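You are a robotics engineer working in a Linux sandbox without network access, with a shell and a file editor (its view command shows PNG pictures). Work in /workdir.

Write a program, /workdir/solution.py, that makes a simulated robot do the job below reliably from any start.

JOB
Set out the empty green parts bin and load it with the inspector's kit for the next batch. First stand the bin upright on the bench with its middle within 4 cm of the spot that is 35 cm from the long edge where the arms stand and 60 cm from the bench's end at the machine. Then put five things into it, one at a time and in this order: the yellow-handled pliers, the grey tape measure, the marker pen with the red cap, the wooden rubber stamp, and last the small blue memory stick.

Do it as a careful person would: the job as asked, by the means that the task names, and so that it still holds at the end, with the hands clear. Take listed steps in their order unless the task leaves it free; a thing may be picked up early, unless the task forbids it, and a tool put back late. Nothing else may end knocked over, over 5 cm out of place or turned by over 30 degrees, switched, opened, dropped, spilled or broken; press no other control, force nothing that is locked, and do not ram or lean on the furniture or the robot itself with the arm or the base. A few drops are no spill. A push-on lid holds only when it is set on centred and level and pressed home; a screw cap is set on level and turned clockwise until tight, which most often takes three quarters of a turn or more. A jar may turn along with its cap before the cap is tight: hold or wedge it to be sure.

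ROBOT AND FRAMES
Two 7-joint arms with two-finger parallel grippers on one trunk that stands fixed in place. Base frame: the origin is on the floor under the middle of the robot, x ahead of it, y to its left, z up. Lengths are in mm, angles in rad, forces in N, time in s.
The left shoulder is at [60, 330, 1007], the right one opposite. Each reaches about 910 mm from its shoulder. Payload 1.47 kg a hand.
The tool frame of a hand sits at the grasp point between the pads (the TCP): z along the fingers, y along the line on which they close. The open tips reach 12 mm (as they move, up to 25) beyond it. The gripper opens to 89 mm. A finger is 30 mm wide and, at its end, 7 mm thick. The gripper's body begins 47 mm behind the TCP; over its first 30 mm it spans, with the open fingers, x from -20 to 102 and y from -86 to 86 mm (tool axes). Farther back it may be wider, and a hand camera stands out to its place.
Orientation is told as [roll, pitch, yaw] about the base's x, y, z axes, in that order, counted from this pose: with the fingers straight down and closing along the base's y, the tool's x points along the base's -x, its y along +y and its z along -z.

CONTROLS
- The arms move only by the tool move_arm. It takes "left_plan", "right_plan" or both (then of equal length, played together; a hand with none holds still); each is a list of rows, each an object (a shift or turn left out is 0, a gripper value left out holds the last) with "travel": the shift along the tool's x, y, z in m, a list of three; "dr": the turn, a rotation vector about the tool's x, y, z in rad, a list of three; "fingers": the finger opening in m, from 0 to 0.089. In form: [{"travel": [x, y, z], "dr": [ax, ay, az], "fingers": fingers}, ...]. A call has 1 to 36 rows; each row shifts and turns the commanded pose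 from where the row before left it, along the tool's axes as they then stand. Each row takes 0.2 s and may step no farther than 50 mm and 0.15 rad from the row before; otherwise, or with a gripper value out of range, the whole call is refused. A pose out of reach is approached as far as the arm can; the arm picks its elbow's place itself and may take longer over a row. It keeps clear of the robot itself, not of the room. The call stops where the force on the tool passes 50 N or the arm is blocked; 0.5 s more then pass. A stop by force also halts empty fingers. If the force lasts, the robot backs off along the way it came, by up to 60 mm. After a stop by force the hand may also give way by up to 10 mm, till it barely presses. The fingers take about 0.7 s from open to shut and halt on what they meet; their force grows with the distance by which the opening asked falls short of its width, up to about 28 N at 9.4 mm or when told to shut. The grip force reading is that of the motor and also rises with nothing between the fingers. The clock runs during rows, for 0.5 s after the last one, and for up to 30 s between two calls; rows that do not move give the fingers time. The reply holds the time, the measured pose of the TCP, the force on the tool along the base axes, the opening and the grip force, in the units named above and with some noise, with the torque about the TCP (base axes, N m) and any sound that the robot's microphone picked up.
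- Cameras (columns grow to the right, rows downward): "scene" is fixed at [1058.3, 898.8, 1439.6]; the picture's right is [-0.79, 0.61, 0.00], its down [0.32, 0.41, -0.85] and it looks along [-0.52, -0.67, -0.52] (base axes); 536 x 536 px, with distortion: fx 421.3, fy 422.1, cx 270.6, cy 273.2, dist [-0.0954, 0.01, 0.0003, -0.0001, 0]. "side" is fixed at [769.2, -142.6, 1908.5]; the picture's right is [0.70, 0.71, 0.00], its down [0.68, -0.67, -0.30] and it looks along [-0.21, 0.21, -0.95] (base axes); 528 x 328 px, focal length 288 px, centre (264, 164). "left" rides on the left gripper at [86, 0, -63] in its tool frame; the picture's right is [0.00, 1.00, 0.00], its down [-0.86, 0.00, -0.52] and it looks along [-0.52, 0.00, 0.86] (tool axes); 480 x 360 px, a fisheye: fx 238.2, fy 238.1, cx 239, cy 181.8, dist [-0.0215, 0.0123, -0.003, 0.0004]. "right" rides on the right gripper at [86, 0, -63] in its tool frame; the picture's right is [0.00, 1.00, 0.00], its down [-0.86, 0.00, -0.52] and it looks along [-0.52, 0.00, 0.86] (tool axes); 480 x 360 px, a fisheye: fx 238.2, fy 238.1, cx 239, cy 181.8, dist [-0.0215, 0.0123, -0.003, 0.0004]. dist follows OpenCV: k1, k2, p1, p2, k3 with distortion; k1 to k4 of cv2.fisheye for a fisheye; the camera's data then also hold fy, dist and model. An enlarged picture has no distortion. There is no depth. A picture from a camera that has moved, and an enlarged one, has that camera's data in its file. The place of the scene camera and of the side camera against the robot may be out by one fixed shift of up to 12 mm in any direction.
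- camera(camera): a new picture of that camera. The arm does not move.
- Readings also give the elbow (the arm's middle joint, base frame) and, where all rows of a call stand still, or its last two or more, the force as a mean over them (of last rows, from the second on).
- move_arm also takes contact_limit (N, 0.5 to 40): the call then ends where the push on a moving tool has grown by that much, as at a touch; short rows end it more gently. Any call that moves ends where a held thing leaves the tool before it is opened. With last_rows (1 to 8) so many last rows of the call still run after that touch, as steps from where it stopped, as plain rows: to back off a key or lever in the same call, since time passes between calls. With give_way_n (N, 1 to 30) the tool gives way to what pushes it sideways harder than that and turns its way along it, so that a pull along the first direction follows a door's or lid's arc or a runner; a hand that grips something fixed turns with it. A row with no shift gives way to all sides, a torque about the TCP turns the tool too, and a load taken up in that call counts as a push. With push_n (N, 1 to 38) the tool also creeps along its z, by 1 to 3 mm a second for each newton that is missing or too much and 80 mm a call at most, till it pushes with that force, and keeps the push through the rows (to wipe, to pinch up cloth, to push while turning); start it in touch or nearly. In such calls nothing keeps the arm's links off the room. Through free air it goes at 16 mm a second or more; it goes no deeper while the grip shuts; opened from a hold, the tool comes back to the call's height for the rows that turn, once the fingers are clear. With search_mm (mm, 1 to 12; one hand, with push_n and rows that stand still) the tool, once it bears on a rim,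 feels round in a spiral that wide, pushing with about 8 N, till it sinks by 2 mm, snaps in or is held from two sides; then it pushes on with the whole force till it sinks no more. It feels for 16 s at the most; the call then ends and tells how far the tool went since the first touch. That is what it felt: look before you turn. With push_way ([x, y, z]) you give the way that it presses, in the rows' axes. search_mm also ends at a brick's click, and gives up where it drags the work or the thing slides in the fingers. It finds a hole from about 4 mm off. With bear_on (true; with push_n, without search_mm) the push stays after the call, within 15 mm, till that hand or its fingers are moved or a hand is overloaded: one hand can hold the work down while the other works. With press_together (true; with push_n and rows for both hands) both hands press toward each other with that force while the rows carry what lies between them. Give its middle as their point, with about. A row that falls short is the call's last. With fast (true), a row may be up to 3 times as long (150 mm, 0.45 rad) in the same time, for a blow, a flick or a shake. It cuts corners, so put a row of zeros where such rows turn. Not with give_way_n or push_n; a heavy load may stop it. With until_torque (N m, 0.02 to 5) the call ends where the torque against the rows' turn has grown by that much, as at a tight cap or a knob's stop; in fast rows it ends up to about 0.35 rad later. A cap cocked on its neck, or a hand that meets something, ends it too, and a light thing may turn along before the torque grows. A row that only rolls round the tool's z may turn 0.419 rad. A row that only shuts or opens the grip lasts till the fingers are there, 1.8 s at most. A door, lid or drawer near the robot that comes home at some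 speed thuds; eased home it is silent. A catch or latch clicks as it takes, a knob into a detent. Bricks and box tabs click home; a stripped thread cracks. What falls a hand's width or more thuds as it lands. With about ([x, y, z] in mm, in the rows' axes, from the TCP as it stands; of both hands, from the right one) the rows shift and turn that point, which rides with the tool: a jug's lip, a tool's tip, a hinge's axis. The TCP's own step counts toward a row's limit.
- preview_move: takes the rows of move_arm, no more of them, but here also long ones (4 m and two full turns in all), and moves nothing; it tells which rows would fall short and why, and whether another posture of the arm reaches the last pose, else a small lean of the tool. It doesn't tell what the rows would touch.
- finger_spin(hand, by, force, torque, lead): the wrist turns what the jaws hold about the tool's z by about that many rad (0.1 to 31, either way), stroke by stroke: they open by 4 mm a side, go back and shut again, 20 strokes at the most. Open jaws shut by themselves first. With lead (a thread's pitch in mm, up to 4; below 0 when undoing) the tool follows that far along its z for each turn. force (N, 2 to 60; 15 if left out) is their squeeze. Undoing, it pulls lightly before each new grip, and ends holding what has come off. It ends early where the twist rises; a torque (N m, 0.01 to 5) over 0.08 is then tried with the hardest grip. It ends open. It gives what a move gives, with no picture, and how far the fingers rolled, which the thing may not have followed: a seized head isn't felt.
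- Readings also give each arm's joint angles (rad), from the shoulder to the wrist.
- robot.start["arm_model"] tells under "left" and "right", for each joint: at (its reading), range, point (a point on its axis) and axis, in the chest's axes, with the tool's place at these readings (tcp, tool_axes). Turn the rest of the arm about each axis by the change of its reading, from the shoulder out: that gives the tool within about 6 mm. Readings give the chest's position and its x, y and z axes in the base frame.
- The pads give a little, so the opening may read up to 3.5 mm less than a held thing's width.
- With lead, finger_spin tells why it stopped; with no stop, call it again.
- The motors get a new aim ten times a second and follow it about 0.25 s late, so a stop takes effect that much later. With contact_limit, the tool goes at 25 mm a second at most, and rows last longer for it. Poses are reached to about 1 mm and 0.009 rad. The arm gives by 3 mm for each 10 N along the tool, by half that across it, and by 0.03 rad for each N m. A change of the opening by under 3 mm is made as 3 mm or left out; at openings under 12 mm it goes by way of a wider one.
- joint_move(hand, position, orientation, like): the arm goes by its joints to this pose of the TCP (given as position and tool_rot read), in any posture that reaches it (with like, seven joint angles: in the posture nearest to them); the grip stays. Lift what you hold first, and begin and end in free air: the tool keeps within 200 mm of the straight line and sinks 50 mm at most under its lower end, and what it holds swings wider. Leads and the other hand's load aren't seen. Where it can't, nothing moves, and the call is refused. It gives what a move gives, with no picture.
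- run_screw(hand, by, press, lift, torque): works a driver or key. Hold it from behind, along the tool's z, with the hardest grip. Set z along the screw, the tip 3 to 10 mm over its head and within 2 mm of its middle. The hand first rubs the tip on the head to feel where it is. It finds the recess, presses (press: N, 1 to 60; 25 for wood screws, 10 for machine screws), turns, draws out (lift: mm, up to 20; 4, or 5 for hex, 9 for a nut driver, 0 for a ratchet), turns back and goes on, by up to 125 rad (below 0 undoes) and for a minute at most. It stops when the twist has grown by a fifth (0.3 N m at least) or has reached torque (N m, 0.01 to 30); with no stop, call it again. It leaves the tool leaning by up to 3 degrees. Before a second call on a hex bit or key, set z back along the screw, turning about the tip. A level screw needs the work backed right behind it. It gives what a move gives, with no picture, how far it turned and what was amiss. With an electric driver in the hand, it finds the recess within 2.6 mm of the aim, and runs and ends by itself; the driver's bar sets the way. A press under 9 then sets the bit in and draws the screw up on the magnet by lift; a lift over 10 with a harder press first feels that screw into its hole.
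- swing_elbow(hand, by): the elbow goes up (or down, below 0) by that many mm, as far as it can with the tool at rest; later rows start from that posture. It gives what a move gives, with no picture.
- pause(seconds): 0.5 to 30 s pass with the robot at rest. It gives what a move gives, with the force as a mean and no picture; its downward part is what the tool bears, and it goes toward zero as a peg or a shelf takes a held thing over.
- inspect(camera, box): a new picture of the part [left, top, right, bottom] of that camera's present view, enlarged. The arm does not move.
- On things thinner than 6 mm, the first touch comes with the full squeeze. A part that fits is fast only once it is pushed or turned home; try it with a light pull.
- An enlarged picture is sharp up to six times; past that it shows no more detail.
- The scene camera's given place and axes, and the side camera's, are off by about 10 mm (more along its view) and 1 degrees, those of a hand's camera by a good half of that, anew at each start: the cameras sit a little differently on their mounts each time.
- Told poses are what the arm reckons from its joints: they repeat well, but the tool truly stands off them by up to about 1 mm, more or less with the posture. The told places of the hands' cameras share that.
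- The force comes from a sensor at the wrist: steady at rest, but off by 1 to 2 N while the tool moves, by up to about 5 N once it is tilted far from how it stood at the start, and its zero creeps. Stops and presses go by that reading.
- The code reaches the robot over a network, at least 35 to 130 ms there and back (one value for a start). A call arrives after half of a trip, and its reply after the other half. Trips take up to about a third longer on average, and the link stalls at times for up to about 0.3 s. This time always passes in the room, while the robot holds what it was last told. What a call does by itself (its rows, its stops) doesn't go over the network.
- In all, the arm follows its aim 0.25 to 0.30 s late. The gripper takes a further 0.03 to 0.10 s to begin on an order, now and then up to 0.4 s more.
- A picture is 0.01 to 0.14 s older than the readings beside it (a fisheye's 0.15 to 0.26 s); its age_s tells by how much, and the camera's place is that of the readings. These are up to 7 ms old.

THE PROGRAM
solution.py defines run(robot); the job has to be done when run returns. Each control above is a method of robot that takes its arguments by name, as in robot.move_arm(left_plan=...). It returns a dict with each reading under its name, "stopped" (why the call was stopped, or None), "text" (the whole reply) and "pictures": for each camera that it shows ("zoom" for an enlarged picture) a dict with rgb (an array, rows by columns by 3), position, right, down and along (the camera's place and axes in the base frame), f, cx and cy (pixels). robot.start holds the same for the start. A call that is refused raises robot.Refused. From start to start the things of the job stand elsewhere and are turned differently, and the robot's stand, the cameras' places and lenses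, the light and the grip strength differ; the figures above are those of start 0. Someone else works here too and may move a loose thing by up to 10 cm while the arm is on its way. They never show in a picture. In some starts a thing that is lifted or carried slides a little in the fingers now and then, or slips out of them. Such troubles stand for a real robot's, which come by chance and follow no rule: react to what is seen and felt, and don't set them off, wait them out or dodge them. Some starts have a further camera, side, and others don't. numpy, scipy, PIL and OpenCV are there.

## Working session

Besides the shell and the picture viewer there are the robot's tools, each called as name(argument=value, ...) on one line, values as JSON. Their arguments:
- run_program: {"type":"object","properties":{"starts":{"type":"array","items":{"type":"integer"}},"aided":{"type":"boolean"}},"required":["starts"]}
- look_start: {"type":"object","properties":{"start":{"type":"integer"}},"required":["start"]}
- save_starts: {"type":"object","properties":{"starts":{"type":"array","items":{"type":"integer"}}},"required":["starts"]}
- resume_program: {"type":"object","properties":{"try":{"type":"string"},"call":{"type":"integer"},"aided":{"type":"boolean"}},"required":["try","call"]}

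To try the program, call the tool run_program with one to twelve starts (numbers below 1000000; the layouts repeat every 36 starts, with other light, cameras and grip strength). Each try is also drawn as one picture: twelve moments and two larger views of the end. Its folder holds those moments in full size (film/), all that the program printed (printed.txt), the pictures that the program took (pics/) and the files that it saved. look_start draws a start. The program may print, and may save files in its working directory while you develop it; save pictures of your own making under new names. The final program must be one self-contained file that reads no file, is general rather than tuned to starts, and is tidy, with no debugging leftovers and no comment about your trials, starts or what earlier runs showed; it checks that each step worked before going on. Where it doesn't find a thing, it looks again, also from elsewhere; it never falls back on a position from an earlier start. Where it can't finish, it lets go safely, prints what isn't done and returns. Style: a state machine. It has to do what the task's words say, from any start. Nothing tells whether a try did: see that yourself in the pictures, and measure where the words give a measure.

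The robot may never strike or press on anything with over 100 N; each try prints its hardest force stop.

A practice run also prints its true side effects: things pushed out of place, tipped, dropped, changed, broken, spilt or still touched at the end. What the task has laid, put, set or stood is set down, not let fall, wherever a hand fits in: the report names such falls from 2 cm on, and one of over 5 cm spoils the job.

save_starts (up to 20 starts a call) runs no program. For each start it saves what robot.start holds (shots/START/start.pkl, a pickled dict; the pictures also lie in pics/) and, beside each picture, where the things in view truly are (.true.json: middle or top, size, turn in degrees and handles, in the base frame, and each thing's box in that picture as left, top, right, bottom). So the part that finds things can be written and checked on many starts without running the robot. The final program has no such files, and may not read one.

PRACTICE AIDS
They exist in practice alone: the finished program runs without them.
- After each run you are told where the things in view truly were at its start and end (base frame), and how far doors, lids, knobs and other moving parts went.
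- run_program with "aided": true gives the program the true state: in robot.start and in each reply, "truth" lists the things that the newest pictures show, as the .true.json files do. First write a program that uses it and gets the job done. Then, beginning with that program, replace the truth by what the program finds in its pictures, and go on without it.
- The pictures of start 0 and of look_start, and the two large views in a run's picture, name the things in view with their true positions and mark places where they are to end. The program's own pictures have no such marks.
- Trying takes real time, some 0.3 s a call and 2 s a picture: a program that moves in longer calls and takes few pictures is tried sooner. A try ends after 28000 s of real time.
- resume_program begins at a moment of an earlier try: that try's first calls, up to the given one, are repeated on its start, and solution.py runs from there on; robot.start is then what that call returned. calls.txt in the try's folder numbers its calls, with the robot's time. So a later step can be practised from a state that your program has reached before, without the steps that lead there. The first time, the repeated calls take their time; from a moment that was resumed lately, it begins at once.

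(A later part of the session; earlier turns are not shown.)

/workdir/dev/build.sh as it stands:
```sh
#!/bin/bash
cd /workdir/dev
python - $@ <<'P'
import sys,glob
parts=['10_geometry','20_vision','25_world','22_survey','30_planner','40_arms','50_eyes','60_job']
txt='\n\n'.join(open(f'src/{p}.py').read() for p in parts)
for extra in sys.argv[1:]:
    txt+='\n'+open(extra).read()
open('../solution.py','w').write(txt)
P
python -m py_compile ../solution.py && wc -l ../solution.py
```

```bash
cd /workdir/dev; cat src/20_vision.py src/22_survey.py
```

```text
# ---------------------------------------------------------------- pictures

# Each colour's range of hue, in degrees, and its least saturation.
HUES = {"red": (-14, 13, 0.3), "wood": (14, 34.5, 0.28), "yellow": (34.5, 65, 0.3),
        "green": (85, 155, 0.17), "blue": (203, 242, 0.3)}
WARMTH = np.float32([1.0, -0.5, -0.5])
CLEAR_CHROMA = 36.0  # a colour this far from grey counts even where glare makes it pale
WIDEST_ANGLE = 1.05  # off a fisheye's axis


def nudge(change):
    """The pose that shifts by the first three numbers and turns by the last three."""
    return pose(Rotation.from_rotvec(change[3:]).as_matrix(), change[:3])


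def grown(mask, pixels):
    kernel = cv2.getStructuringElement(cv2.MORPH_ELLIPSE, (2 * pixels + 1, 2 * pixels + 1))
    return cv2.dilate(mask.astype(np.uint8), kernel) > 0


def filled(mask, convex):
    """The patches without their holes, and if they should be convex, without their notches."""
    canvas = np.zeros(mask.shape, np.uint8)
    for contour in cv2.findContours(mask, cv2.RETR_EXTERNAL, cv2.CHAIN_APPROX_SIMPLE)[0]:
        hull = cv2.convexHull(contour)
        notched = convex and cv2.contourArea(hull) < 4 * cv2.contourArea(contour)
        cv2.fillPoly(canvas, [hull if notched else contour], 1)
    return canvas > 0


def sample(image, pixels, outside=0.0):
    return map_coordinates(image, np.moveaxis(pixels, -1, 0)[::-1], output=float, order=1, cval=outside)


def colour_cast(pictures):
    """A camera's tint, from the bright pixels, which are mostly of the grey bench."""
    pixels = np.vstack([picture["rgb"][::4, ::4].reshape(-1, 3) for picture in pictures]).astype(np.float32)
    pixels = pixels[(pixels.mean(1) > np.median(pixels)) & (pixels.max(1) < 250)]
    return np.median(pixels / pixels.mean(1, keepdims=True), 0)


class View:
    """A picture of a hand's fisheye camera, sorted into colours."""

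    def __init__(self, side, picture, tool, opening, cast):
        axes = np.column_stack([picture[axis] for axis in ("right", "down", "along")])
        self.side = side
        self.camera = self.told_camera = pose(axes, picture["position"])
        self.focal, self.middle = np.array([picture["f"], picture["fy"]]), np.array([picture["cx"], picture["cy"]])
        self.lens = np.append(picture["dist"][::-1], 1)
        rgb = np.minimum(picture["rgb"] / cast, 255 / cast.max()).astype(np.float32)
        hsv = cv2.cvtColor(cv2.GaussianBlur(rgb, (0, 0), 0.6), cv2.COLOR_RGB2HSV)
        self.hue, self.saturation, self.brightness = (hsv[..., 0] + 60) % 360 - 60, hsv[..., 1], hsv[..., 2]
        self.warmth = cv2.GaussianBlur(rgb @ WARMTH, (0, 0), 1.0) / (self.brightness + 8)
        self.grid = np.moveaxis(np.indices(self.hue.shape)[::-1], 0, -1)
        fingers = self.drawn([place(tool, part) for part in hand_parts(float(round(opening)))[:6]])
        self.blind = grown(fingers, 12) | (self.off_axis(self.grid) > WIDEST_ANGLE) | self.behind_palm(tool)
        self.shade = self.brightness / self.background()
        self.logs = np.log(cv2.GaussianBlur(rgb, (0, 0), 0.6) + 8)
        self.off_bench = np.zeros_like(self.blind)
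        self.masks, self.edges = {}, {}

    def bound_by(self, bench):
        """Note what lies beyond the bench, where the floor is as dark as the tape."""
        self.off_bench = ~bench.holds(self.on_level(self.grid, bench.top), 5)
        self.masks, self.edges = {}, {}

    @property
    def eye(self):
        return self.camera[:3, 3]

    def remounted(self, mounts):
        """The same view with the camera's told place corrected."""
        view = copy(self)
        view.camera = self.told_camera @ nudge(mounts[self.side])
        return view

    def pixels(self, points):
        local = (points - self.eye) @ self.camera[:3, :3]
        radius = np.hypot(local[..., 0], local[..., 1]) + 1e-9
        angle = np.arctan2(radius, local[..., 2])
        bent = angle * np.polyval(self.lens, np.minimum(angle, 1.4) ** 2)
        return self.middle + self.focal * local[..., :2] * (bent / radius)[..., None]

    def pixel_size(self, points):
        return np.linalg.norm(points - self.eye, axis=-1) / self.focal[0]

    def off_axis(self, pixels):
        angles = np.linspace(0, 1.4, 100)
        bent = np.linalg.norm((pixels - self.middle) / self.focal, axis=-1)
        return np.interp(bent, angles * np.polyval(self.lens, angles ** 2), angles)

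    def on_level(self, pixels, height):
        """Where the pixels' rays meet a level plane; far away for those that don't."""
        angle, around = self.off_axis(pixels), heading((pixels - self.middle) / self.focal)
        rays = (level(around) * np.sin(angle)[..., None] + Z * np.cos(angle)[..., None]) @ self.camera[:3, :3].T
        return self.eye + rays * ((height - self.eye[2]) / np.minimum(rays[..., 2:], -1e-3))

    def at(self, image, points):
        """What an image of this view holds for a grid of points; NaN where they aren't in sight."""
        image = np.where(self.blind, np.nan, image).astype(np.float32)
        return cv2.remap(image, self.pixels(points).astype(np.float32), None, cv2.INTER_LINEAR, borderValue=np.nan)

    def drawn(self, parts):
        canvas = np.zeros(self.hue.shape, np.uint8)
        for part in parts:
            cv2.fillConvexPoly(canvas, cv2.convexHull((8 * self.pixels(part)).astype(np.int32)), 1, shift=3)
        return canvas.view(bool)

    def behind_palm(self, tool):
        return self.grid[..., 1] > self.pixels(place(tool, PALM_EDGE))[:, 1].min() - 12

    def background(self):
        """The brightness of the grey background, carried on behind what is dark or coloured."""
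        small = np.s_[::6, ::6]
        brightness, grey = self.brightness[small], (~self.blind & (self.saturation < 0.07))[small]
        estimate = np.percentile(brightness, 70)
        for _ in range(4):
            weight = (grey & (brightness > 0.72 * estimate)).astype(np.float32) + 1e-6
            estimate = cv2.GaussianBlur(brightness * weight, (0, 0), 5) / cv2.GaussianBlur(weight, (0, 0), 5)
        return cv2.resize(estimate, self.hue.shape[::-1]) + 1

    def mask(self, colour):
        """The patches of a colour. The tape's dark grey differs from a shadow by being a little warm."""
        if colour not in self.masks:
            if colour == "dark":
                found = ((self.shade - 12 * self.warmth < 0.35) & (self.shade < 0.8)
                         & (self.saturation < 0.28) & ~self.mask_of_hue("green") & ~self.blind & ~self.off_bench)
            else:
                found = self.mask_of_hue(colour)
            self.masks[colour] = filled(cv2.medianBlur(found.astype(np.uint8), 3), colour in ("dark", "blue"))
        return self.masks[colour]

    def mask_of_hue(self, colour):
        first, last, least = HUES[colour]
        chroma = self.saturation * self.brightness
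        return (first < self.hue) & (self.hue < last) & (chroma > np.clip(least * self.brightness, 6, CLEAR_CHROMA))

    def edge_distance(self, colour, points):
        """How far the points appear from the edge of a colour's patches: below 0 inside."""
        if colour not in self.edges:
            mask = self.mask(colour)
            inside, outside = (cv2.distanceTransform(m.astype(np.uint8), cv2.DIST_L2, 5) for m in (mask, ~mask))
            self.edges[colour] = np.where(mask, 0.5 - inside, outside - 0.5).clip(-200, 200)
        pixels = np.clip(self.pixels(points), 0, self.grid[-1, -1])
        return sample(self.edges[colour], pixels) * self.pixel_size(points)

    def hiding(self, thing, others):
        """The pixels in which the hand or other things hide this one."""
        line = thing.centre - self.eye

        def in_front(part):
            along = (part - self.eye) @ unit(line)
            return along[(((part - self.eye) ** 2).sum(1) - along ** 2).argmin()] < np.linalg.norm(line) - 12

        parts = [part for other in others for part in other.solid if thing.name == BIN or in_front(part)]
        return self.blind | grown(self.drawn(parts) | self.off_bench & (thing.name == TAPE), 2)


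# ---------------------------------------------------------------- fitting shapes to pictures

def rim(part, eye, step):
    """Points, in their order, on the outline of a convex part as it is seen from the eye."""
    offsets = part - eye
    ahead = unit(offsets[(offsets ** 2).sum(1).argmin()])
    flat = offsets @ np.linalg.svd(ahead[None])[2][1:].T / np.maximum(offsets @ ahead, 1)[:, None]
    order = cv2.convexHull(flat.astype(np.float32), returnPoints=False)[:, 0]
    corners = part[np.append(order, order[0])]
    way = np.append(0, np.cumsum(np.linalg.norm(np.diff(corners, axis=0), axis=1)))
    return np.column_stack([np.interp(np.arange(0, way[-1], step), way, values) for values in corners.T])


@dataclass
class Sighting:
    """A thing in a supposed pose, held against one view."""
    thing: Thing
    view: View
    hidden: np.ndarray

    def edge_points(self):
        """Points, in the thing's frame, that should lie on the visible edge of its colour."""
        form = self.thing.form
        rims = [rim(part, self.view.eye, form.length / 50) for part in self.thing.parts]
        flat = [self.view.pixels(points) for points in rims]
        corner, size = np.vstack(flat).min(0), np.ptp(np.vstack(flat), axis=0).max()
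        flat = [(pixels - corner) * 290 / size + 5 for pixels in flat]
        canvas = np.zeros((300, 300), np.uint8)
        for pixels in flat:
            cv2.fillPoly(canvas, [pixels.round().astype(np.int32)], 1)
        points, pixels = np.vstack(rims[:len(form.coloured)]), np.vstack(flat[:len(form.coloured)])
        inner = sample(cv2.erode(canvas, None, iterations=2), pixels) > 0.5
        unseen = sample(self.hidden, self.view.pixels(points), outside=1.0) > 0
        return place(np.linalg.inv(self.thing.pose), points[~inner & ~unseen])

    def misses(self, points):
        return self.view.edge_distance(COLOUR[self.thing.name], place(self.thing.pose, points))

    def patches(self):
        """Round the thing: where its colour should show, where it does, the pixels, and the share in sight."""
        parts = [place(self.thing.pose, part) for part in self.thing.form.coloured]
        flat = [self.view.pixels(part) for part in parts]
        share = 1 - np.mean([sample(self.hidden, pixels, outside=1.0).mean() for pixels in flat])
        pixels = np.vstack(flat)
        margin = 0.2 * np.ptp(pixels, axis=0).max() + 2
        (left, top), (right, bottom) = (np.maximum(corner, 0).astype(int)
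                                        for corner in (pixels.min(0) - margin, pixels.max(0) + margin))
        box = np.s_[top:bottom, left:right]
        drawn, seen = self.view.drawn(parts)[box], ~self.hidden[box]
        return drawn & seen, self.view.mask(COLOUR[self.thing.name])[box] & seen, self.view.grid[box], share

    def overlap(self):
        """How well the shape and the colour's patches agree, from 0 to 1, and the share in sight."""
        expected, found, _, share = self.patches()
        return (expected & found).sum() / max((expected | found).sum(), 1), share

    def agreement(self):
        """The same, but it also counts how closely the edges meet."""
        overlap, share = self.overlap()
        misses = self.misses(self.edge_points())
        closeness = 1 / (1 + (misses / (1.5 + self.view.pixel_size(self.thing.centre))) ** 2)
        return (overlap + closeness.sum() / max(len(misses), 1)) / 2, share


def agreement(sightings):
    """How well the views bear a thing out, from 0 to 1; little of it in sight counts against it."""
    values, shares = np.array([sighting.agreement() for sighting in sightings]).T
    return values @ shares ** 2 / max((shares ** 2).sum(), 0.4)


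def adjust(arrange, spreads):
    """The changes, each within about its spread, for which the sightings that `arrange` gives fit best."""
    spreads = np.array(spreads, float)
    changes, identity = np.zeros(len(spreads)), np.eye(len(spreads))
    for softness in (12, 8, 5, 3, 2, 2, 2):
        edges = [sighting.edge_points() for sighting in arrange(changes * spreads)]
        misses, *stepped = [np.concatenate([sighting.misses(points) for sighting, points in zip(arrange(trial * spreads), edges)])
                            for trial in (changes, *(changes + 0.02 * identity))]
        slopes = (np.array(stepped) - misses) / 0.02
        weighted = slopes / (softness ** 2 + misses ** 2)
        changes = changes - np.linalg.solve(weighted @ slopes.T + identity, weighted @ misses + changes)
    return changes * spreads


def shifted(thing, x, y, yaw, z=0.0):
    return thing.at(pose(turn(Z, yaw) @ thing.pose[:3, :3], thing.centre + (x, y, z)))


def sightings_of(thing, views, others):
    """Its sightings in the views that show some of it."""
    sightings = [Sighting(thing, view, view.hiding(thing, others)) for view in views]
    return [sighting for sighting in sightings if sighting.overlap()[1] > 0.15]


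def fitted(thing, views, others):
    """How well the thing fits the views at the best place nearby on its support, and the thing there."""
    sightings = sightings_of(thing, views, others)
    if not sightings:
        return 0.0, thing

    def arrange(changes):
        moved = shifted(thing, *changes)
        return [replace(sighting, thing=moved) for sighting in sightings]

    best = arrange(adjust(arrange, (25, 25, 0.4)))
    return agreement(best), best[0].thing


def guesses(name, view, bench, others):
    """Rough poses in which the thing would explain patches of its colour on the bench."""
    form = FORMS[name][0]
    height = bench.top + np.ptp(form.points[:, 2]) / 2
    _, _, stats, middles = cv2.connectedComponentsWithStats((view.mask(COLOUR[name]) & ~view.blind).astype(np.uint8))
    pixels, middles = stats[1:, cv2.CC_STAT_AREA], middles[1:]
    places = view.on_level(middles, height)
    areas = pixels * view.pixel_size(places) ** 2 / form.length ** 2
    likely = np.flatnonzero(bench.in_reach(places) & (areas > 0.005) & (areas < 2))
    likely = likely[np.argsort(-areas[likely])][:6]
    groups = {(i,) for i in likely[:4]}
    groups |= {tuple(likely[np.linalg.norm(places[likely] - places[i], axis=1) < form.length]) for i in likely}
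    found = []
    for group in map(list, groups):
        middle = np.average(middles[group], 0, pixels[group])
        support = bench.support(name, view.on_level(middle, height), others)
        target = view.on_level(middle, height + support - bench.top)
        hidden = view.hiding(Thing(form, pose(position=target)), others)
        for variant, yaw in product(FORMS[name], np.arange(0, 2 * np.pi, np.pi / 10)):
            sighting = Sighting(Thing(variant, variant.resting(*target[:2], yaw, support)), view, hidden)
            expected, _, grid, _ = sighting.patches()
            if expected.any():
                x, y, _ = target - view.on_level(grid[expected].mean(0), target[2])
                sighting.thing = shifted(sighting.thing, x, y, 0)
                overlap, share = sighting.overlap()
                found.append((overlap * min(2 * share, 1), sighting.thing))
    return found


def find(name, views, bench, others, believed=None):
    """The ways in which the thing may lie on the bench, each with how well it fits the views; the best first."""
    pool = sorted((guess for view in views for guess in guesses(name, view, bench, others)), key=lambda guess: -guess[0])
    tried = []
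    for _, thing in pool:
        alike = [other for other in tried if np.linalg.norm(other.centre - thing.centre) < 0.3 * thing.form.length]
        if len(tried) < 14 and len(alike) < 7 and not any(
                other.form is thing.form and abs(wrap(other.yaw - thing.yaw)) < 0.5 for other in alike):
            tried.append(thing)
    results = [fitted(thing, views, others) for thing in tried + [believed] if thing]

    def favour(thing):
        return 0.05 * bool(believed and thing.matches(believed, 15, 0.3)) - 0.02 * (thing.form is not FORMS[name][0])

    results = [(score + favour(thing), thing) for score, thing in results if bench.in_reach(thing.centre)]
    return sorted(results, key=lambda result: -result[0])
# ---------------------------------------------------------------- measuring the bench

MOUNT_SPREAD = (5.0, 5.0, 5.0, 0.01, 0.01, 0.01)  # how far a hand's camera may sit from its told place
GREYNESS, GREENNESS = np.float32([[1 / 3, 1 / 3, 1 / 3], [-0.5, 1.0, -0.5]])
STEP_REACH = 4  # grid points to each side of an edge


def bench_height(views):
    """The height of the level plane on which the views show the same detail."""
    greys = [view.logs @ GREYNESS for view in views]
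    details = [np.clip(cv2.GaussianBlur(grey, (0, 0), 1.5) - cv2.GaussianBlur(grey, (0, 0), 6), -0.2, 0.2)
               for grey in greys]

    def accord(height):
        grid = vector(np.arange(400, 950, 7)[:, None], np.arange(-600, 400, 7), height)
        seen = np.nan_to_num([view.at(detail, grid) for view, detail in zip(views, details)])
        return (seen.sum(0) ** 2).sum() / (seen ** 2).sum()

    return max(np.arange(600.0, 860.0, 5.0), key=accord)


def steps(views, grid, weights, most):
    """How a mix of the colours' logarithms changes along the rows of a grid, in each view that shows it."""
    seen = np.array([view.at(view.logs @ weights, grid) for view in views])
    return np.ma.masked_invalid(seen[..., 2 * STEP_REACH:] - seen[..., :-2 * STEP_REACH]).clip(-most, most)


def bench_at(views, top):
    """The bench with a top of this height, or None if its edges don't show.

    Its long edge is a step from the dark floor to the bright top; its end is one to the greenish machine.
    """
    xs, ys = np.arange(250.0, 750.0, 2.0), np.arange(-450.0, 450.0, 10.0)
    brighter = steps(views, vector(xs, ys[:, None], top), GREYNESS, 1.0).mean(0).filled(0)
    edge = xs[STEP_REACH + gaussian_filter1d(brighter, 2).argmax(1)]
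    slope, offset = theilslopes(edge, ys, method="joint")[:2]
    on_edge = np.abs(edge - offset - slope * ys) < 10
    if on_edge.mean() < 0.4:
        return None
    slope, offset = np.polyfit(ys[on_edge], edge[on_edge], 1)
    frame = pose(turn(Z, -np.arctan(slope)), (offset, 0, top))
    ys = np.arange(-200.0, -900.0, -2.0)
    grid = place(frame, vector(np.arange(30, 450, 8)[:, None], ys, 0))
    greener = np.ma.median(steps(views, grid, GREENNESS, 0.03), 1).mean(0).filled(0)
    other_shade = np.abs(np.ma.median(steps(views, grid, GREYNESS, 0.1), 1)).mean(0).filled(0)
    strength = gaussian_filter1d(greener * np.sqrt(other_shade), 2)
    if strength.max() < 0.0007:
        return None
    return Bench(top, place(frame, vector([0], ys[STEP_REACH + strength.argmax()], 0))[0], heading(frame[:3, 0]))


def calibrate(views, things):
    """Corrections of each hand's camera and of the bench's height, with which all views agree on the things."""
    sightings = [(index, sighting) for index, thing in enumerate(things)
                 for sighting in sightings_of(thing, views, things[:index] + things[index + 1:])]

    def mounts(changes):
        return dict(zip(SHOULDER, changes[1:13].reshape(2, 6)))

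    def arrange(changes):
        moved = [shifted(thing, *change, changes[0]) for thing, change in zip(things, changes[13:].reshape(-1, 3))]
        remounted = {view: view.remounted(mounts(changes)) for view in views}
        return [Sighting(moved[index], remounted[sighting.view], sighting.hidden) for index, sighting in sightings]

    changes = adjust(arrange, (20.0,) + 2 * MOUNT_SPREAD + len(things) * (25.0, 25.0, 0.4))
    return mounts(changes), changes[0]


def clutter(views, bench, things):
    """Outlines, tile by tile, of what else stands on the bench: where all views show something other than its grey."""
    cells = bench.to_base(np.arange(20, 700, 10)[:, None], np.arange(20, 1300, 10))
    heights = np.arange(10, 170, 15)
    shown = []
    for view in views:
        known = grown(view.drawn([part for thing in things for part in thing.parts]), 4)
        other = np.where(known, np.nan, grown((view.shade < 0.5) | (view.saturation > 0.25), 1))
        shown.append([view.at(other, cells + height * Z) for height in heights])
    seen, taken = np.isfinite(shown).sum(0), np.nansum(shown, 0)
    standing = np.cumprod((seen >= 3) & (taken > 0.8 * seen), 0).sum(0) * bench.in_reach(cells)
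    tops = (cells + heights[standing - 1, None] * Z)[standing > 1]
    tiles = np.unique(tops[:, :2] // 50, axis=0, return_inverse=True)[1]
    return [np.vstack([tops[tiles == tile] + (x, y, 0) for x, y in product((-8, 8), repeat=2)]) for tile in set(tiles)]
```

```bash
cd /workdir/dev; cp -r src /tmp/src_017; ./build.sh; python -m pyflakes ../solution.py 2>&1 | head; awk 'length>130' ../solution.py | wc -l; cat trace.py truth.py | head -150; cat brief.sh; ls ../runs | tail -5
```

```text
1817 ../solution.py
python3.13: No module named pyflakes
0
import builtins,pickle,time,traceback
_CLK=[0,0]; _TRUTH={}; _FRESH=[]; _JOB=[None]
def print(*a,**k):
    with open('trace.txt','a') as f: builtins.print(*a,file=f)
    if str(a[0]).startswith(('Not ','The ','Traceback')): builtins.print(*a)
def _sh(n): return n.split()[-1]
def _fi(t): return FORMS[t.name].index(t.form)
def _err(th):
    t=_TRUTH.get(th.name)
    if not t or th.name not in _FRESH: return ''
    tr=truth_thing(t); d=th.centre-tr.centre; a=wrap(th.yaw-tr.yaw)
    if th.name in(TAPE,STAMP,STICK): a=wrap(2*a)/2
    if th.name==STICK: d=min((d,d-13*level(tr.yaw)),key=np.linalg.norm)
    return f"err({d[0]:.1f},{d[1]:.1f},{np.degrees(a):.0f}) tilt{t['tilt']}"+(' BAD' if np.hypot(*d[:2])>7 or abs(a)>.15 else '')
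def _trace():
    for n in ('survey','plan','approach','grasp','transport','set_down','check','divert','give_up','finish'):
        f=getattr(Job,n)
        def g(self,f=f,n=n):
            _JOB[0]=self; t0=time.process_time(); r=f(self); c=self.carry; x=''
            if n=='survey' and self.world.bench:
                w=self.world; x=f"top {w.bench.top:.1f} spot {np.round(w.bench.spot,1)} yaw {w.bench.yaw:.4f} clutter {len(w.clutter)} doubted {w.doubted}\n"+'\n'.join(f"   {_sh(k)} f{_fi(t)} {np.round(t.centre)} {np.degrees(t.yaw):.0f} {_err(t)}" for k,t in w.things.items())
                x+='\n   mounts '+str({k:np.round(v*[1,1,1,1e3,1e3,1e3],1) for k,v in self.eyes.mounts.items()})
            if c is not None:
                a=self.arm
                if n in('plan','divert') and r in(State.APPROACH,State.CARRY): x=f"{_sh(c.thing.name)} f{_fi(c.thing)} {c.side} w{c.grip.width} final={c.final} cost {c.cost:.1f} from {np.round(c.thing.centre)} to {np.round(c.end[:3,3])}"
                if n=='grasp': x=f"width {a.width} off {np.round(a.tool[:3,3]-c.pick[:3,3],1)}"
                if n=='transport' and r is not State.SET_DOWN: x=f"width {a.width} off {np.round(a.tool[:3,3]-c.put[:3,3],1)}"
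            if r is State.CHECK and n=='plan': x=str(self.world.doubted)
            if n=='finish' and self.world.bench and BIN in self.world.things: x=f"bin {np.round(self.world.things[BIN].centre,1)} spot {np.round(self.world.bench.spot,1)} loaded {len(self.world.loaded)}"
            if x or (n,r.name) not in(('approach','GRASP'),('check','PLAN'),('transport','SET_DOWN'),('set_down','CHECK')): print(f"[{_CLK[0]:.0f}s #{_CLK[1]}] {n}->{r.name} {x} cpu{time.process_time()-t0:.0f}")
            return r
        setattr(Job,n,g)
    rd=Arm.read
    def read(self,reply):
        s=rd(self,reply); _CLK[0]=reply['clock']; self.last=reply
        with open('joints.txt','a') as f: builtins.print(_CLK[1],self.side,np.round(self.tool[:3,3]),'spin %.2f'%lean_and_spin(self.side,self.tool)[1],'lean',np.round(lean_and_spin(self.side,self.tool)[0],2),reply[self.side+'_joint angles'],file=f)
        if s and 'changed by as m' not in s: print('   stop',self.side,np.round(self.tool[:3,3],1),s[:90],reply[self.side+'_ft_force'])
        if 'ound' in reply['text']: print('   SOUND',[l for l in reply['text'].splitlines() if 'ound' in l])
        return s
    Arm.read=read
    lg=Job.let_go
    def let_go(self):
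        print('   let go at',np.round(self.arm.tool[:3,3]-self.carry.put[:3,3],1),'w',self.arm.width); return lg(self)
    Job.let_go=let_go
    ar=Arm.arrive
    def arrive(self,path,*a):
        ok=ar(self,path,*a)
        if not ok: print('   NOT ARRIVED',np.round(path[-1][:3,3]),np.round(self.tool[:3,3]),self.joints)
        return ok
    Arm.arrive=arrive
    te=Arm.take_easy_posture
    def take(self,end):
        j=self.joints; te(self,end); print('   posture',self.side,j,'->',self.joints,np.round(self.tool[:3,3]))
    Arm.take_easy_posture=take
    pc=Arm.picture
    def picture(self):
        pic,tool,width=pc(self); j=_JOB[0]; w=j.world; st=[f.name for f in traceback.extract_stack()]
        tag=next((t for t in('survey','bin_has_moved','look_down','locate','approach') if t in st),'?')
        rec=dict(tag=tag,side=self.side,pic=pic,truth=dict(_TRUTH),fresh=list(_FRESH),tool=tool,width=width,call=_CLK[1],name=j.carry.thing.name if j.carry else None,hold=j.carry.hold if j.holding else None,
                 believed={k:(_fi(t),t.pose) for k,t in w.things.items()},loaded=set(w.loaded),doubted=set(w.doubted),casts=dict(j.eyes.casts),mounts=dict(j.eyes.mounts),bench=w.bench and (w.bench.top,w.bench.corner,w.bench.yaw))
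        with open('log.pkl','ab') as f: pickle.dump(rec,f)
        _N[0]+=1
        return pic,tool,width
    Arm.picture=picture
    global find
    fd=find
    def find(*a,**k):
        r=fd(*a,**k); _RES[:]=r; return r
    rc=Eyes.recognise
    def recognise(self,name,view):
        b=self.world.things.get(name); th=rc(self,name,view); R=sorted(_RES,key=lambda r:-r[0])
        if th:
            rival=[s for s,t in R if np.linalg.norm(t.centre-th.centre)>25]; sc=next(s for s,t in R if t is th)
            print(f"   see{_N[0]-1} {_sh(name)} f{_fi(th)} {sc:.2f} (rival {max(rival,default=0):.2f}) {np.round(th.centre)}"+(f" moved {np.linalg.norm(th.centre-b.centre):.1f} {abs(wrap(th.yaw-b.yaw)):.2f}" if b else ''),'in' if self.world.in_bin(name) else '',_err(th))
        else: print(f"   see{_N[0]-1} {_sh(name)} NOT SEEN",[(round(s,2),_fi(t),np.round(t.centre)) for s,t in R[:2]],_TRUTH.get(name,{}).get('centre'))
        return th
    Eyes.recognise=recognise
    hm=Eyes.has_moved
    def has_moved(self,thing,view,others):
        r=hm(self,thing,view,others)
        if r: sc,th=fitted(thing,[view],others); print(f"   see{_N[0]-1} DOUBT {_sh(thing.name)} {sc:.2f} {np.round(th.centre-thing.centre)} {wrap(th.yaw-thing.yaw):.2f}",_err(thing))
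        return r
    Eyes.has_moved=has_moved
_N=[0]; _RES=[]; _trace()
class _Count:
    def __init__(s,r): s._r=r
    def __getattr__(s,k):
        v=getattr(s._r,k)
        if callable(v) and k!='Refused':
            def f(*a,**kw):
                _CLK[1]+=1
                try: r=v(*a,**kw)
                except Exception as e: print('   REFUSED',k,e); raise
                if k=='camera' and 'truth' in r:
                    _TRUTH.update({t['name']:t for t in r['truth']}); _FRESH[:]=[t['name'] for t in r['truth']]
                return r
            return f
        return v
_run=run
def run(robot): _run(_Count(robot))
np.set_printoptions(suppress=True,linewidth=200)
def truth_thing(t,top=720.):
    m=FORMS[t["name"]][int(t["name"] in(STICK,STAMP,TAPE) and 75<t["tilt"]<105)]; yaw=np.radians(t['yaw']+(90 if t['name']==BIN else 0))
    c=np.array(t['centre'],float)
    if t['name']==PLIERS: c=c+level(yaw+np.pi/2)*8*(1 if t['tilt']<90 else -1)
    if t['name']==STICK: c=c-level(yaw)*6.5
    return Thing(m,m.resting(c[0],c[1],yaw,top))
def truth_bench(t):
    return Bench(720.,np.array([t['top'][0]-160-350,t['top'][1]-85-600,720.]),0.)
def truth_world(n):
    import json,glob
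    w=World()
    for f in sorted(glob.glob(f'/workdir/shots/{n}/pics/*.true.json')):
        for t in json.load(open(f))['things']:
            if t['name']=='robot bench': w.bench=truth_bench(t)
            elif t['name'] in FORMS: w.things[t['name']]=truth_thing(t)
    w.choose_loader(); return w
# brief.sh run-prefix : the unusual lines of each trace
for d in /workdir/runs/$1*; do echo "== $(basename $d)"; grep -E "BAD|DOUBT|NOT |stop |slipped|REFUSED|SOUND|->CHECK|DIVERT|divert|GIVE|Not fin|hidden|approach->PLAN|Traceback|finish| 0\.[0-6][0-9] \(rival|let go at \[.* [1-9][0-9]\.[0-9]*\]|posture.*[0-9]{3}.*#|cost [1-9][0-9]\.| f[1-9] " $d/trace.txt | grep -v "survey->CHECK.*doubted set()" | cut -c1-${2:-170}; done
016_start115
016_start116
016_start117
016_start72
017_start100
```

run_program(starts=[200,201,202,203,204,205], aided=false)

```text
start 200: the program ran to its end; ended at 678 s after 359 calls; force stops 0; side effects: stamp on the floor; picture: runs/018_start200/film.png
truly, at the start (base frame, mm): parts bin middle [774.0, 263.0, 782.0], turned 79.0 degrees; robot bench top [1000.0, 135.0, 720.0], turned -180.0 degrees; pliers middle [562.0, -58.0, 728.0], turned -144.0 degrees; tape measure middle [829.0, -276.0, 753.0], turned 107.0 degrees; marker pen middle [643.0, -308.0, 729.0], turned -24.0 degrees; rubber stamp middle [574.0, 92.0, 759.0], turned 44.0 degrees; memory stick middle [719.0, -136.0, 724.0], turned -97.0 degrees
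truly, at the end (base frame, mm): parts bin middle [817.0, 40.0, 782.0], turned -70.0 degrees; robot bench top [1000.0, 135.0, 720.0], turned -180.0 degrees; pliers middle [835.0, 62.0, 732.0], turned 167.0 degrees; tape measure middle [764.0, -9.0, 757.0], turned 158.0 degrees; marker pen middle [836.0, 56.0, 747.0], turned 56.0 degrees; rubber stamp middle [170.0, 21.0, 68.0], turned -89.0 degrees; memory stick middle [793.0, 46.0, 738.0], turned -117.0 degrees
The rubber stamp slipped out of the fingers.
The rubber stamp was left in the bin, but is hidden there.
The rubber stamp was left in the bin, but is hidden there.
The bin stands on its spot, with the kit in it.

start 201: the program ran to its end; ended at 472 s after 243 calls; force stops 0; side effects: none; picture: runs/018_start201/film.png
truly, at the start (base frame, mm): parts bin middle [797.0, 180.0, 782.0], turned 82.0 degrees; robot bench top [1000.0, 85.0, 720.0], turned -180.0 degrees; pliers middle [562.0, -113.0, 728.0], turned -145.0 degrees; tape measure middle [823.0, -250.0, 753.0], turned -75.0 degrees; marker pen middle [675.0, -310.0, 729.0], turned 79.0 degrees; rubber stamp middle [591.0, 97.0, 759.0], turned 155.0 degrees; memory stick middle [752.0, -191.0, 724.0], turned 124.0 degrees
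truly, at the end (base frame, mm): parts bin middle [816.0, -11.0, 782.0], turned -73.0 degrees; robot bench top [1000.0, 85.0, 720.0], turned -180.0 degrees; pliers middle [835.0, 11.0, 732.0], turned 163.0 degrees; tape measure middle [759.0, -57.0, 757.0], turned 155.0 degrees; marker pen middle [833.0, 4.0, 748.0], turned 54.0 degrees; rubber stamp middle [745.0, -9.0, 763.0], turned 156.0 degrees; memory stick middle [807.0, -2.0, 745.0], turned -122.0 degrees
The bin stands on its spot, with the kit in it.

start 202: the program ran to its end; ended at 455 s after 225 calls; force stops 0; side effects: none; picture: runs/018_start202/film.png
truly, at the start (base frame, mm): parts bin middle [750.0, 335.0, 782.0], turned -90.0 degrees; robot bench top [1000.0, 135.0, 720.0], turned 180.0 degrees; pliers middle [538.0, -39.0, 728.0], turned 111.0 degrees; tape measure middle [820.0, -238.0, 753.0], turned -22.0 degrees; marker pen middle [643.0, -348.0, 729.0], turned 51.0 degrees; rubber stamp middle [626.0, 112.0, 759.0], turned -150.0 degrees; memory stick middle [758.0, -132.0, 724.0], turned -159.0 degrees
truly, at the end (base frame, mm): parts bin middle [816.0, 36.0, 782.0], turned -70.0 degrees; robot bench top [1000.0, 135.0, 720.0], turned 180.0 degrees; pliers middle [833.0, 59.0, 732.0], turned 167.0 degrees; tape measure middle [762.0, -12.0, 757.0], turned -21.0 degrees; marker pen middle [841.0, 50.0, 746.0], turned 57.0 degrees; rubber stamp middle [747.0, 36.0, 763.0], turned -19.0 degrees; memory stick middle [815.0, 43.0, 743.0], turned -123.0 degrees
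The bin stands on its spot, with the kit in it.

start 203: the program ran to its end; ended at 495 s after 253 calls; force stops 0; side effects: stamp was dropped, not set down; rubber stamp was let fall 13 cm into its place; picture: runs/018_start203/film.png
truly, at the start (base frame, mm): parts bin middle [842.0, 102.0, 782.0], turned 11.0 degrees; robot bench top [1000.0, 35.0, 720.0], turned 180.0 degrees; pliers middle [613.0, -163.0, 728.0], turned -97.0 degrees; tape measure middle [805.0, -225.0, 753.0], turned -8.0 degrees; marker pen middle [660.0, -385.0, 729.0], turned -89.0 degrees; rubber stamp middle [545.0, -84.0, 759.0], turned 86.0 degrees; memory stick middle [700.0, -200.0, 724.0], turned 180.0 degrees
truly, at the end (base frame, mm): parts bin middle [832.0, -50.0, 782.0], turned -76.0 degrees; robot bench top [1000.0, 35.0, 720.0], turned 180.0 degrees; pliers middle [853.0, -30.0, 732.0], turned 158.0 degrees; tape measure middle [775.0, -92.0, 757.0], turned -27.0 degrees; marker pen middle [883.0, -54.0, 745.0], turned -122.0 degrees; rubber stamp middle [724.0, -38.0, 791.0], turned 119.0 degrees; memory stick middle [801.0, -41.0, 737.0], turned -118.0 degrees
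The pliers slipped out of the fingers.
The tape measure slipped out of the fingers.
The rubber stamp slipped out of the fingers.
The bin stands on its spot, with the kit in it.

start 204: the program ran to its end; ended at 485 s after 241 calls; force stops 0; side effects: none; picture: runs/018_start204/film.png
truly, at the start (base frame, mm): parts bin middle [855.0, 216.0, 782.0], turned -95.0 degrees; robot bench top [1000.0, 135.0, 720.0], turned 180.0 degrees; pliers middle [584.0, -88.0, 728.0], turned -47.0 degrees; tape measure middle [902.0, -173.0, 753.0], turned 179.0 degrees; marker pen middle [723.0, -297.0, 729.0], turned 61.0 degrees; rubber stamp middle [616.0, 105.0, 759.0], turned -74.0 degrees; memory stick middle [757.0, -112.0, 724.0], turned -21.0 degrees
truly, at the end (base frame, mm): parts bin middle [817.0, 39.0, 782.0], turned -70.0 degrees; robot bench top [1000.0, 135.0, 720.0], turned 180.0 degrees; pliers middle [835.0, 60.0, 732.0], turned 167.0 degrees; tape measure middle [765.0, -9.0, 757.0], turned 159.0 degrees; marker pen middle [836.0, 54.0, 747.0], turned 53.0 degrees; rubber stamp middle [746.0, 39.0, 763.0], turned -21.0 degrees; memory stick middle [812.0, 60.0, 747.0], turned 55.0 degrees
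The bin stands on its spot, with the kit in it.

start 205: the program ran to its end; ended at 488 s after 237 calls; force stops 0; side effects: none; picture: runs/018_start205/film.png
truly, at the start (base frame, mm): parts bin middle [805.0, 224.0, 782.0], turned -90.0 degrees; robot bench top [1000.0, 135.0, 720.0], turned -180.0 degrees; pliers middle [609.0, -2.0, 728.0], turned 180.0 degrees; tape measure middle [865.0, -234.0, 753.0], turned 102.0 degrees; marker pen middle [624.0, -264.0, 729.0], turned -53.0 degrees; rubber stamp middle [563.0, 93.0, 759.0], turned -61.0 degrees; memory stick middle [823.0, -127.0, 724.0], turned -177.0 degrees
truly, at the end (base frame, mm): parts bin middle [816.0, 36.0, 782.0], turned -70.0 degrees; robot bench top [1000.0, 135.0, 720.0], turned -180.0 degrees; pliers middle [834.0, 59.0, 732.0], turned 167.0 degrees; tape measure middle [761.0, -11.0, 757.0], turned -22.0 degrees; marker pen middle [833.0, 53.0, 747.0], turned 55.0 degrees; rubber stamp middle [746.0, 38.0, 763.0], turned -20.0 degrees; memory stick middle [799.0, 37.0, 742.0], turned -124.0 degrees
The bin stands on its spot, with the kit in it.
```

View /workdir/runs/018_start200/film.png

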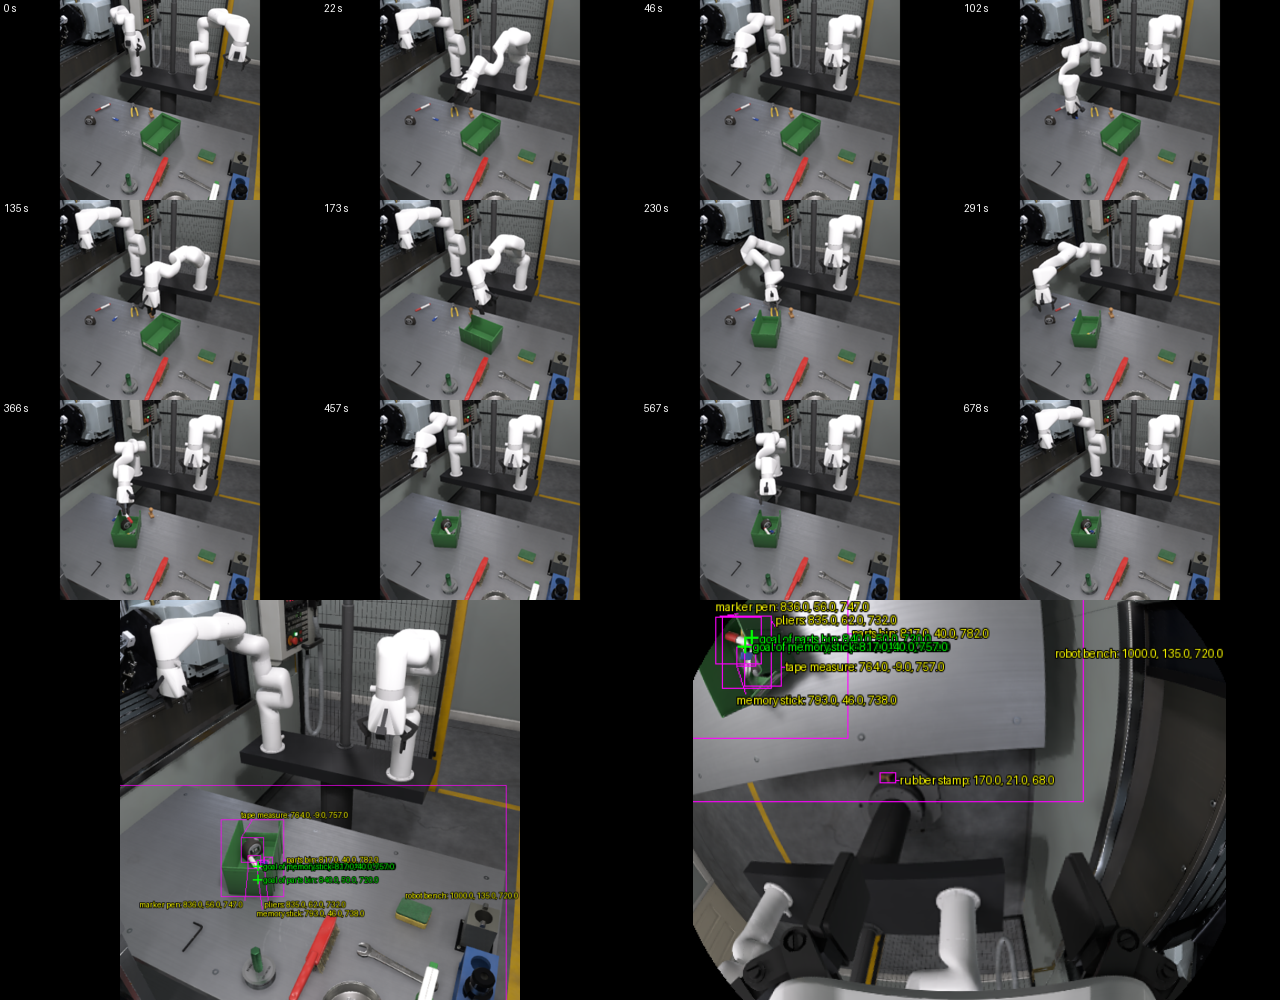

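View /workdir/runs/018_start203/film.png

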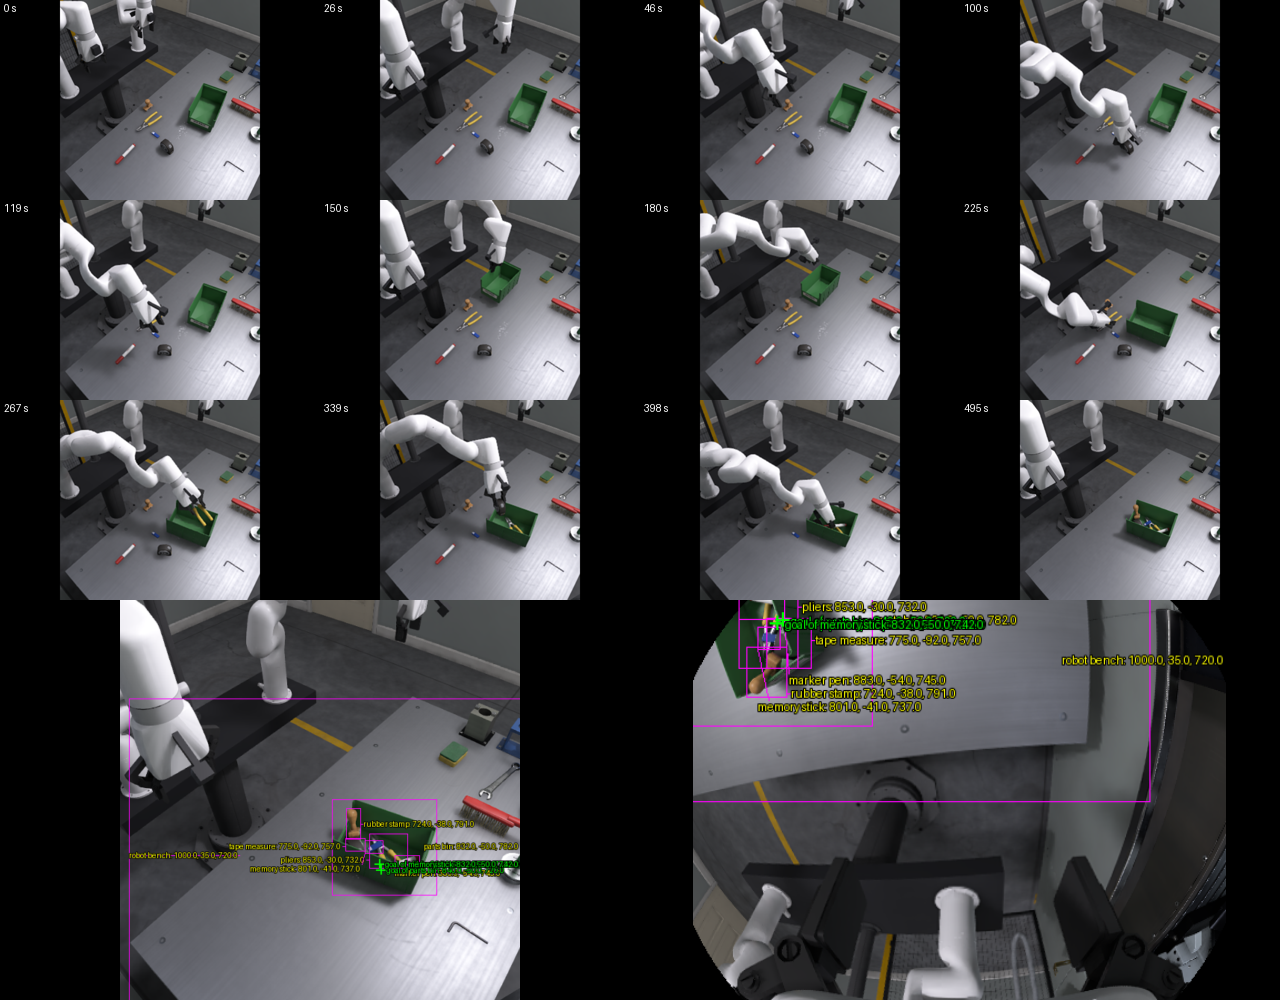

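```bash
cd /workdir/runs; ls 018_start200 018_start200/pics | head -80; sed -n 165,215p 018_start200/calls.txt | cut -c1-260
```

```text
018_start200:
calls.txt
film
film.png
pics
printed.txt
solution.py

018_start200/pics:
000_left.json
000_left.png
000_right.json
000_right.png
000_scene.json
000_scene.png
000_side.json
000_side.png
007_left.json
007_left.png
011_left.json
011_left.png
016_left.json
016_left.png
020_left.json
020_left.png
026_right.json
026_right.png
031_right.json
031_right.png
034_right.json
034_right.png
038_right.json
038_right.png
043_right.json
043_right.png
064_right.json
064_right.png
071_left.json
071_left.png
094_left.json
094_left.png
099_left.json
099_left.png
119_left.json
119_left.png
126_right.json
126_right.png
138_right.json
138_right.png
149_right.json
149_right.png
153_right.json
153_right.png
173_right.json
173_right.png
178_right.json
178_right.png
190_right.json
190_right.png
200_right.json
200_right.png
205_right.json
205_right.png
216_right.json
216_right.png
226_right.json
226_right.png
230_right.json
230_right.png
244_right.json
244_right.png
251_left.json
251_left.png
257_right.json
257_right.png
260_right.json
260_right.png
263_right.json
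263_right.png
266_right.json
165 337.6 s move_arm
166 340.2 s move_arm
167 341.4 s move_arm
168 342.4 s pause
169 342.5 s camera
170 346.6 s move_arm
171 347.4 s move_arm
172 348.5 s pause
173 348.5 s camera
174 349.9 s move_arm
175 350.7 s move_arm
176 354.9 s move_arm
177 357.3 s move_arm
178 358.1 s move_arm
179 359.3 s move_arm
180 360.5 s move_arm
181 365.7 s move_arm
182 366.8 s pause
183 366.9 s camera
184 373.3 s move_arm
185 375.2 s move_arm
186 376.0 s move_arm
187 377.0 s move_arm
188 381.6 s move_arm
189 383.8 s move_arm
190 385.0 s move_arm
191 386.1 s pause
192 386.1 s camera
193 390.5 s move_arm
194 391.3 s move_arm
195 392.4 s pause
196 392.4 s camera
197 393.9 s move_arm
198 394.6 s move_arm
199 398.8 s move_arm
200 400.8 s move_arm
201 401.6 s move_arm
202 402.9 s move_arm
203 404.1 s move_arm
204 408.7 s move_arm
205 413.5 s move_arm
206 415.7 s move_arm
207 417.1 s move_arm
208 418.1 s pause
209 418.2 s camera
210 422.5 s move_arm
211 423.3 s move_arm
212 427.0 s move_arm
213 427.8 s move_arm
214 428.6 s move_arm
215 429.7 s pause
```

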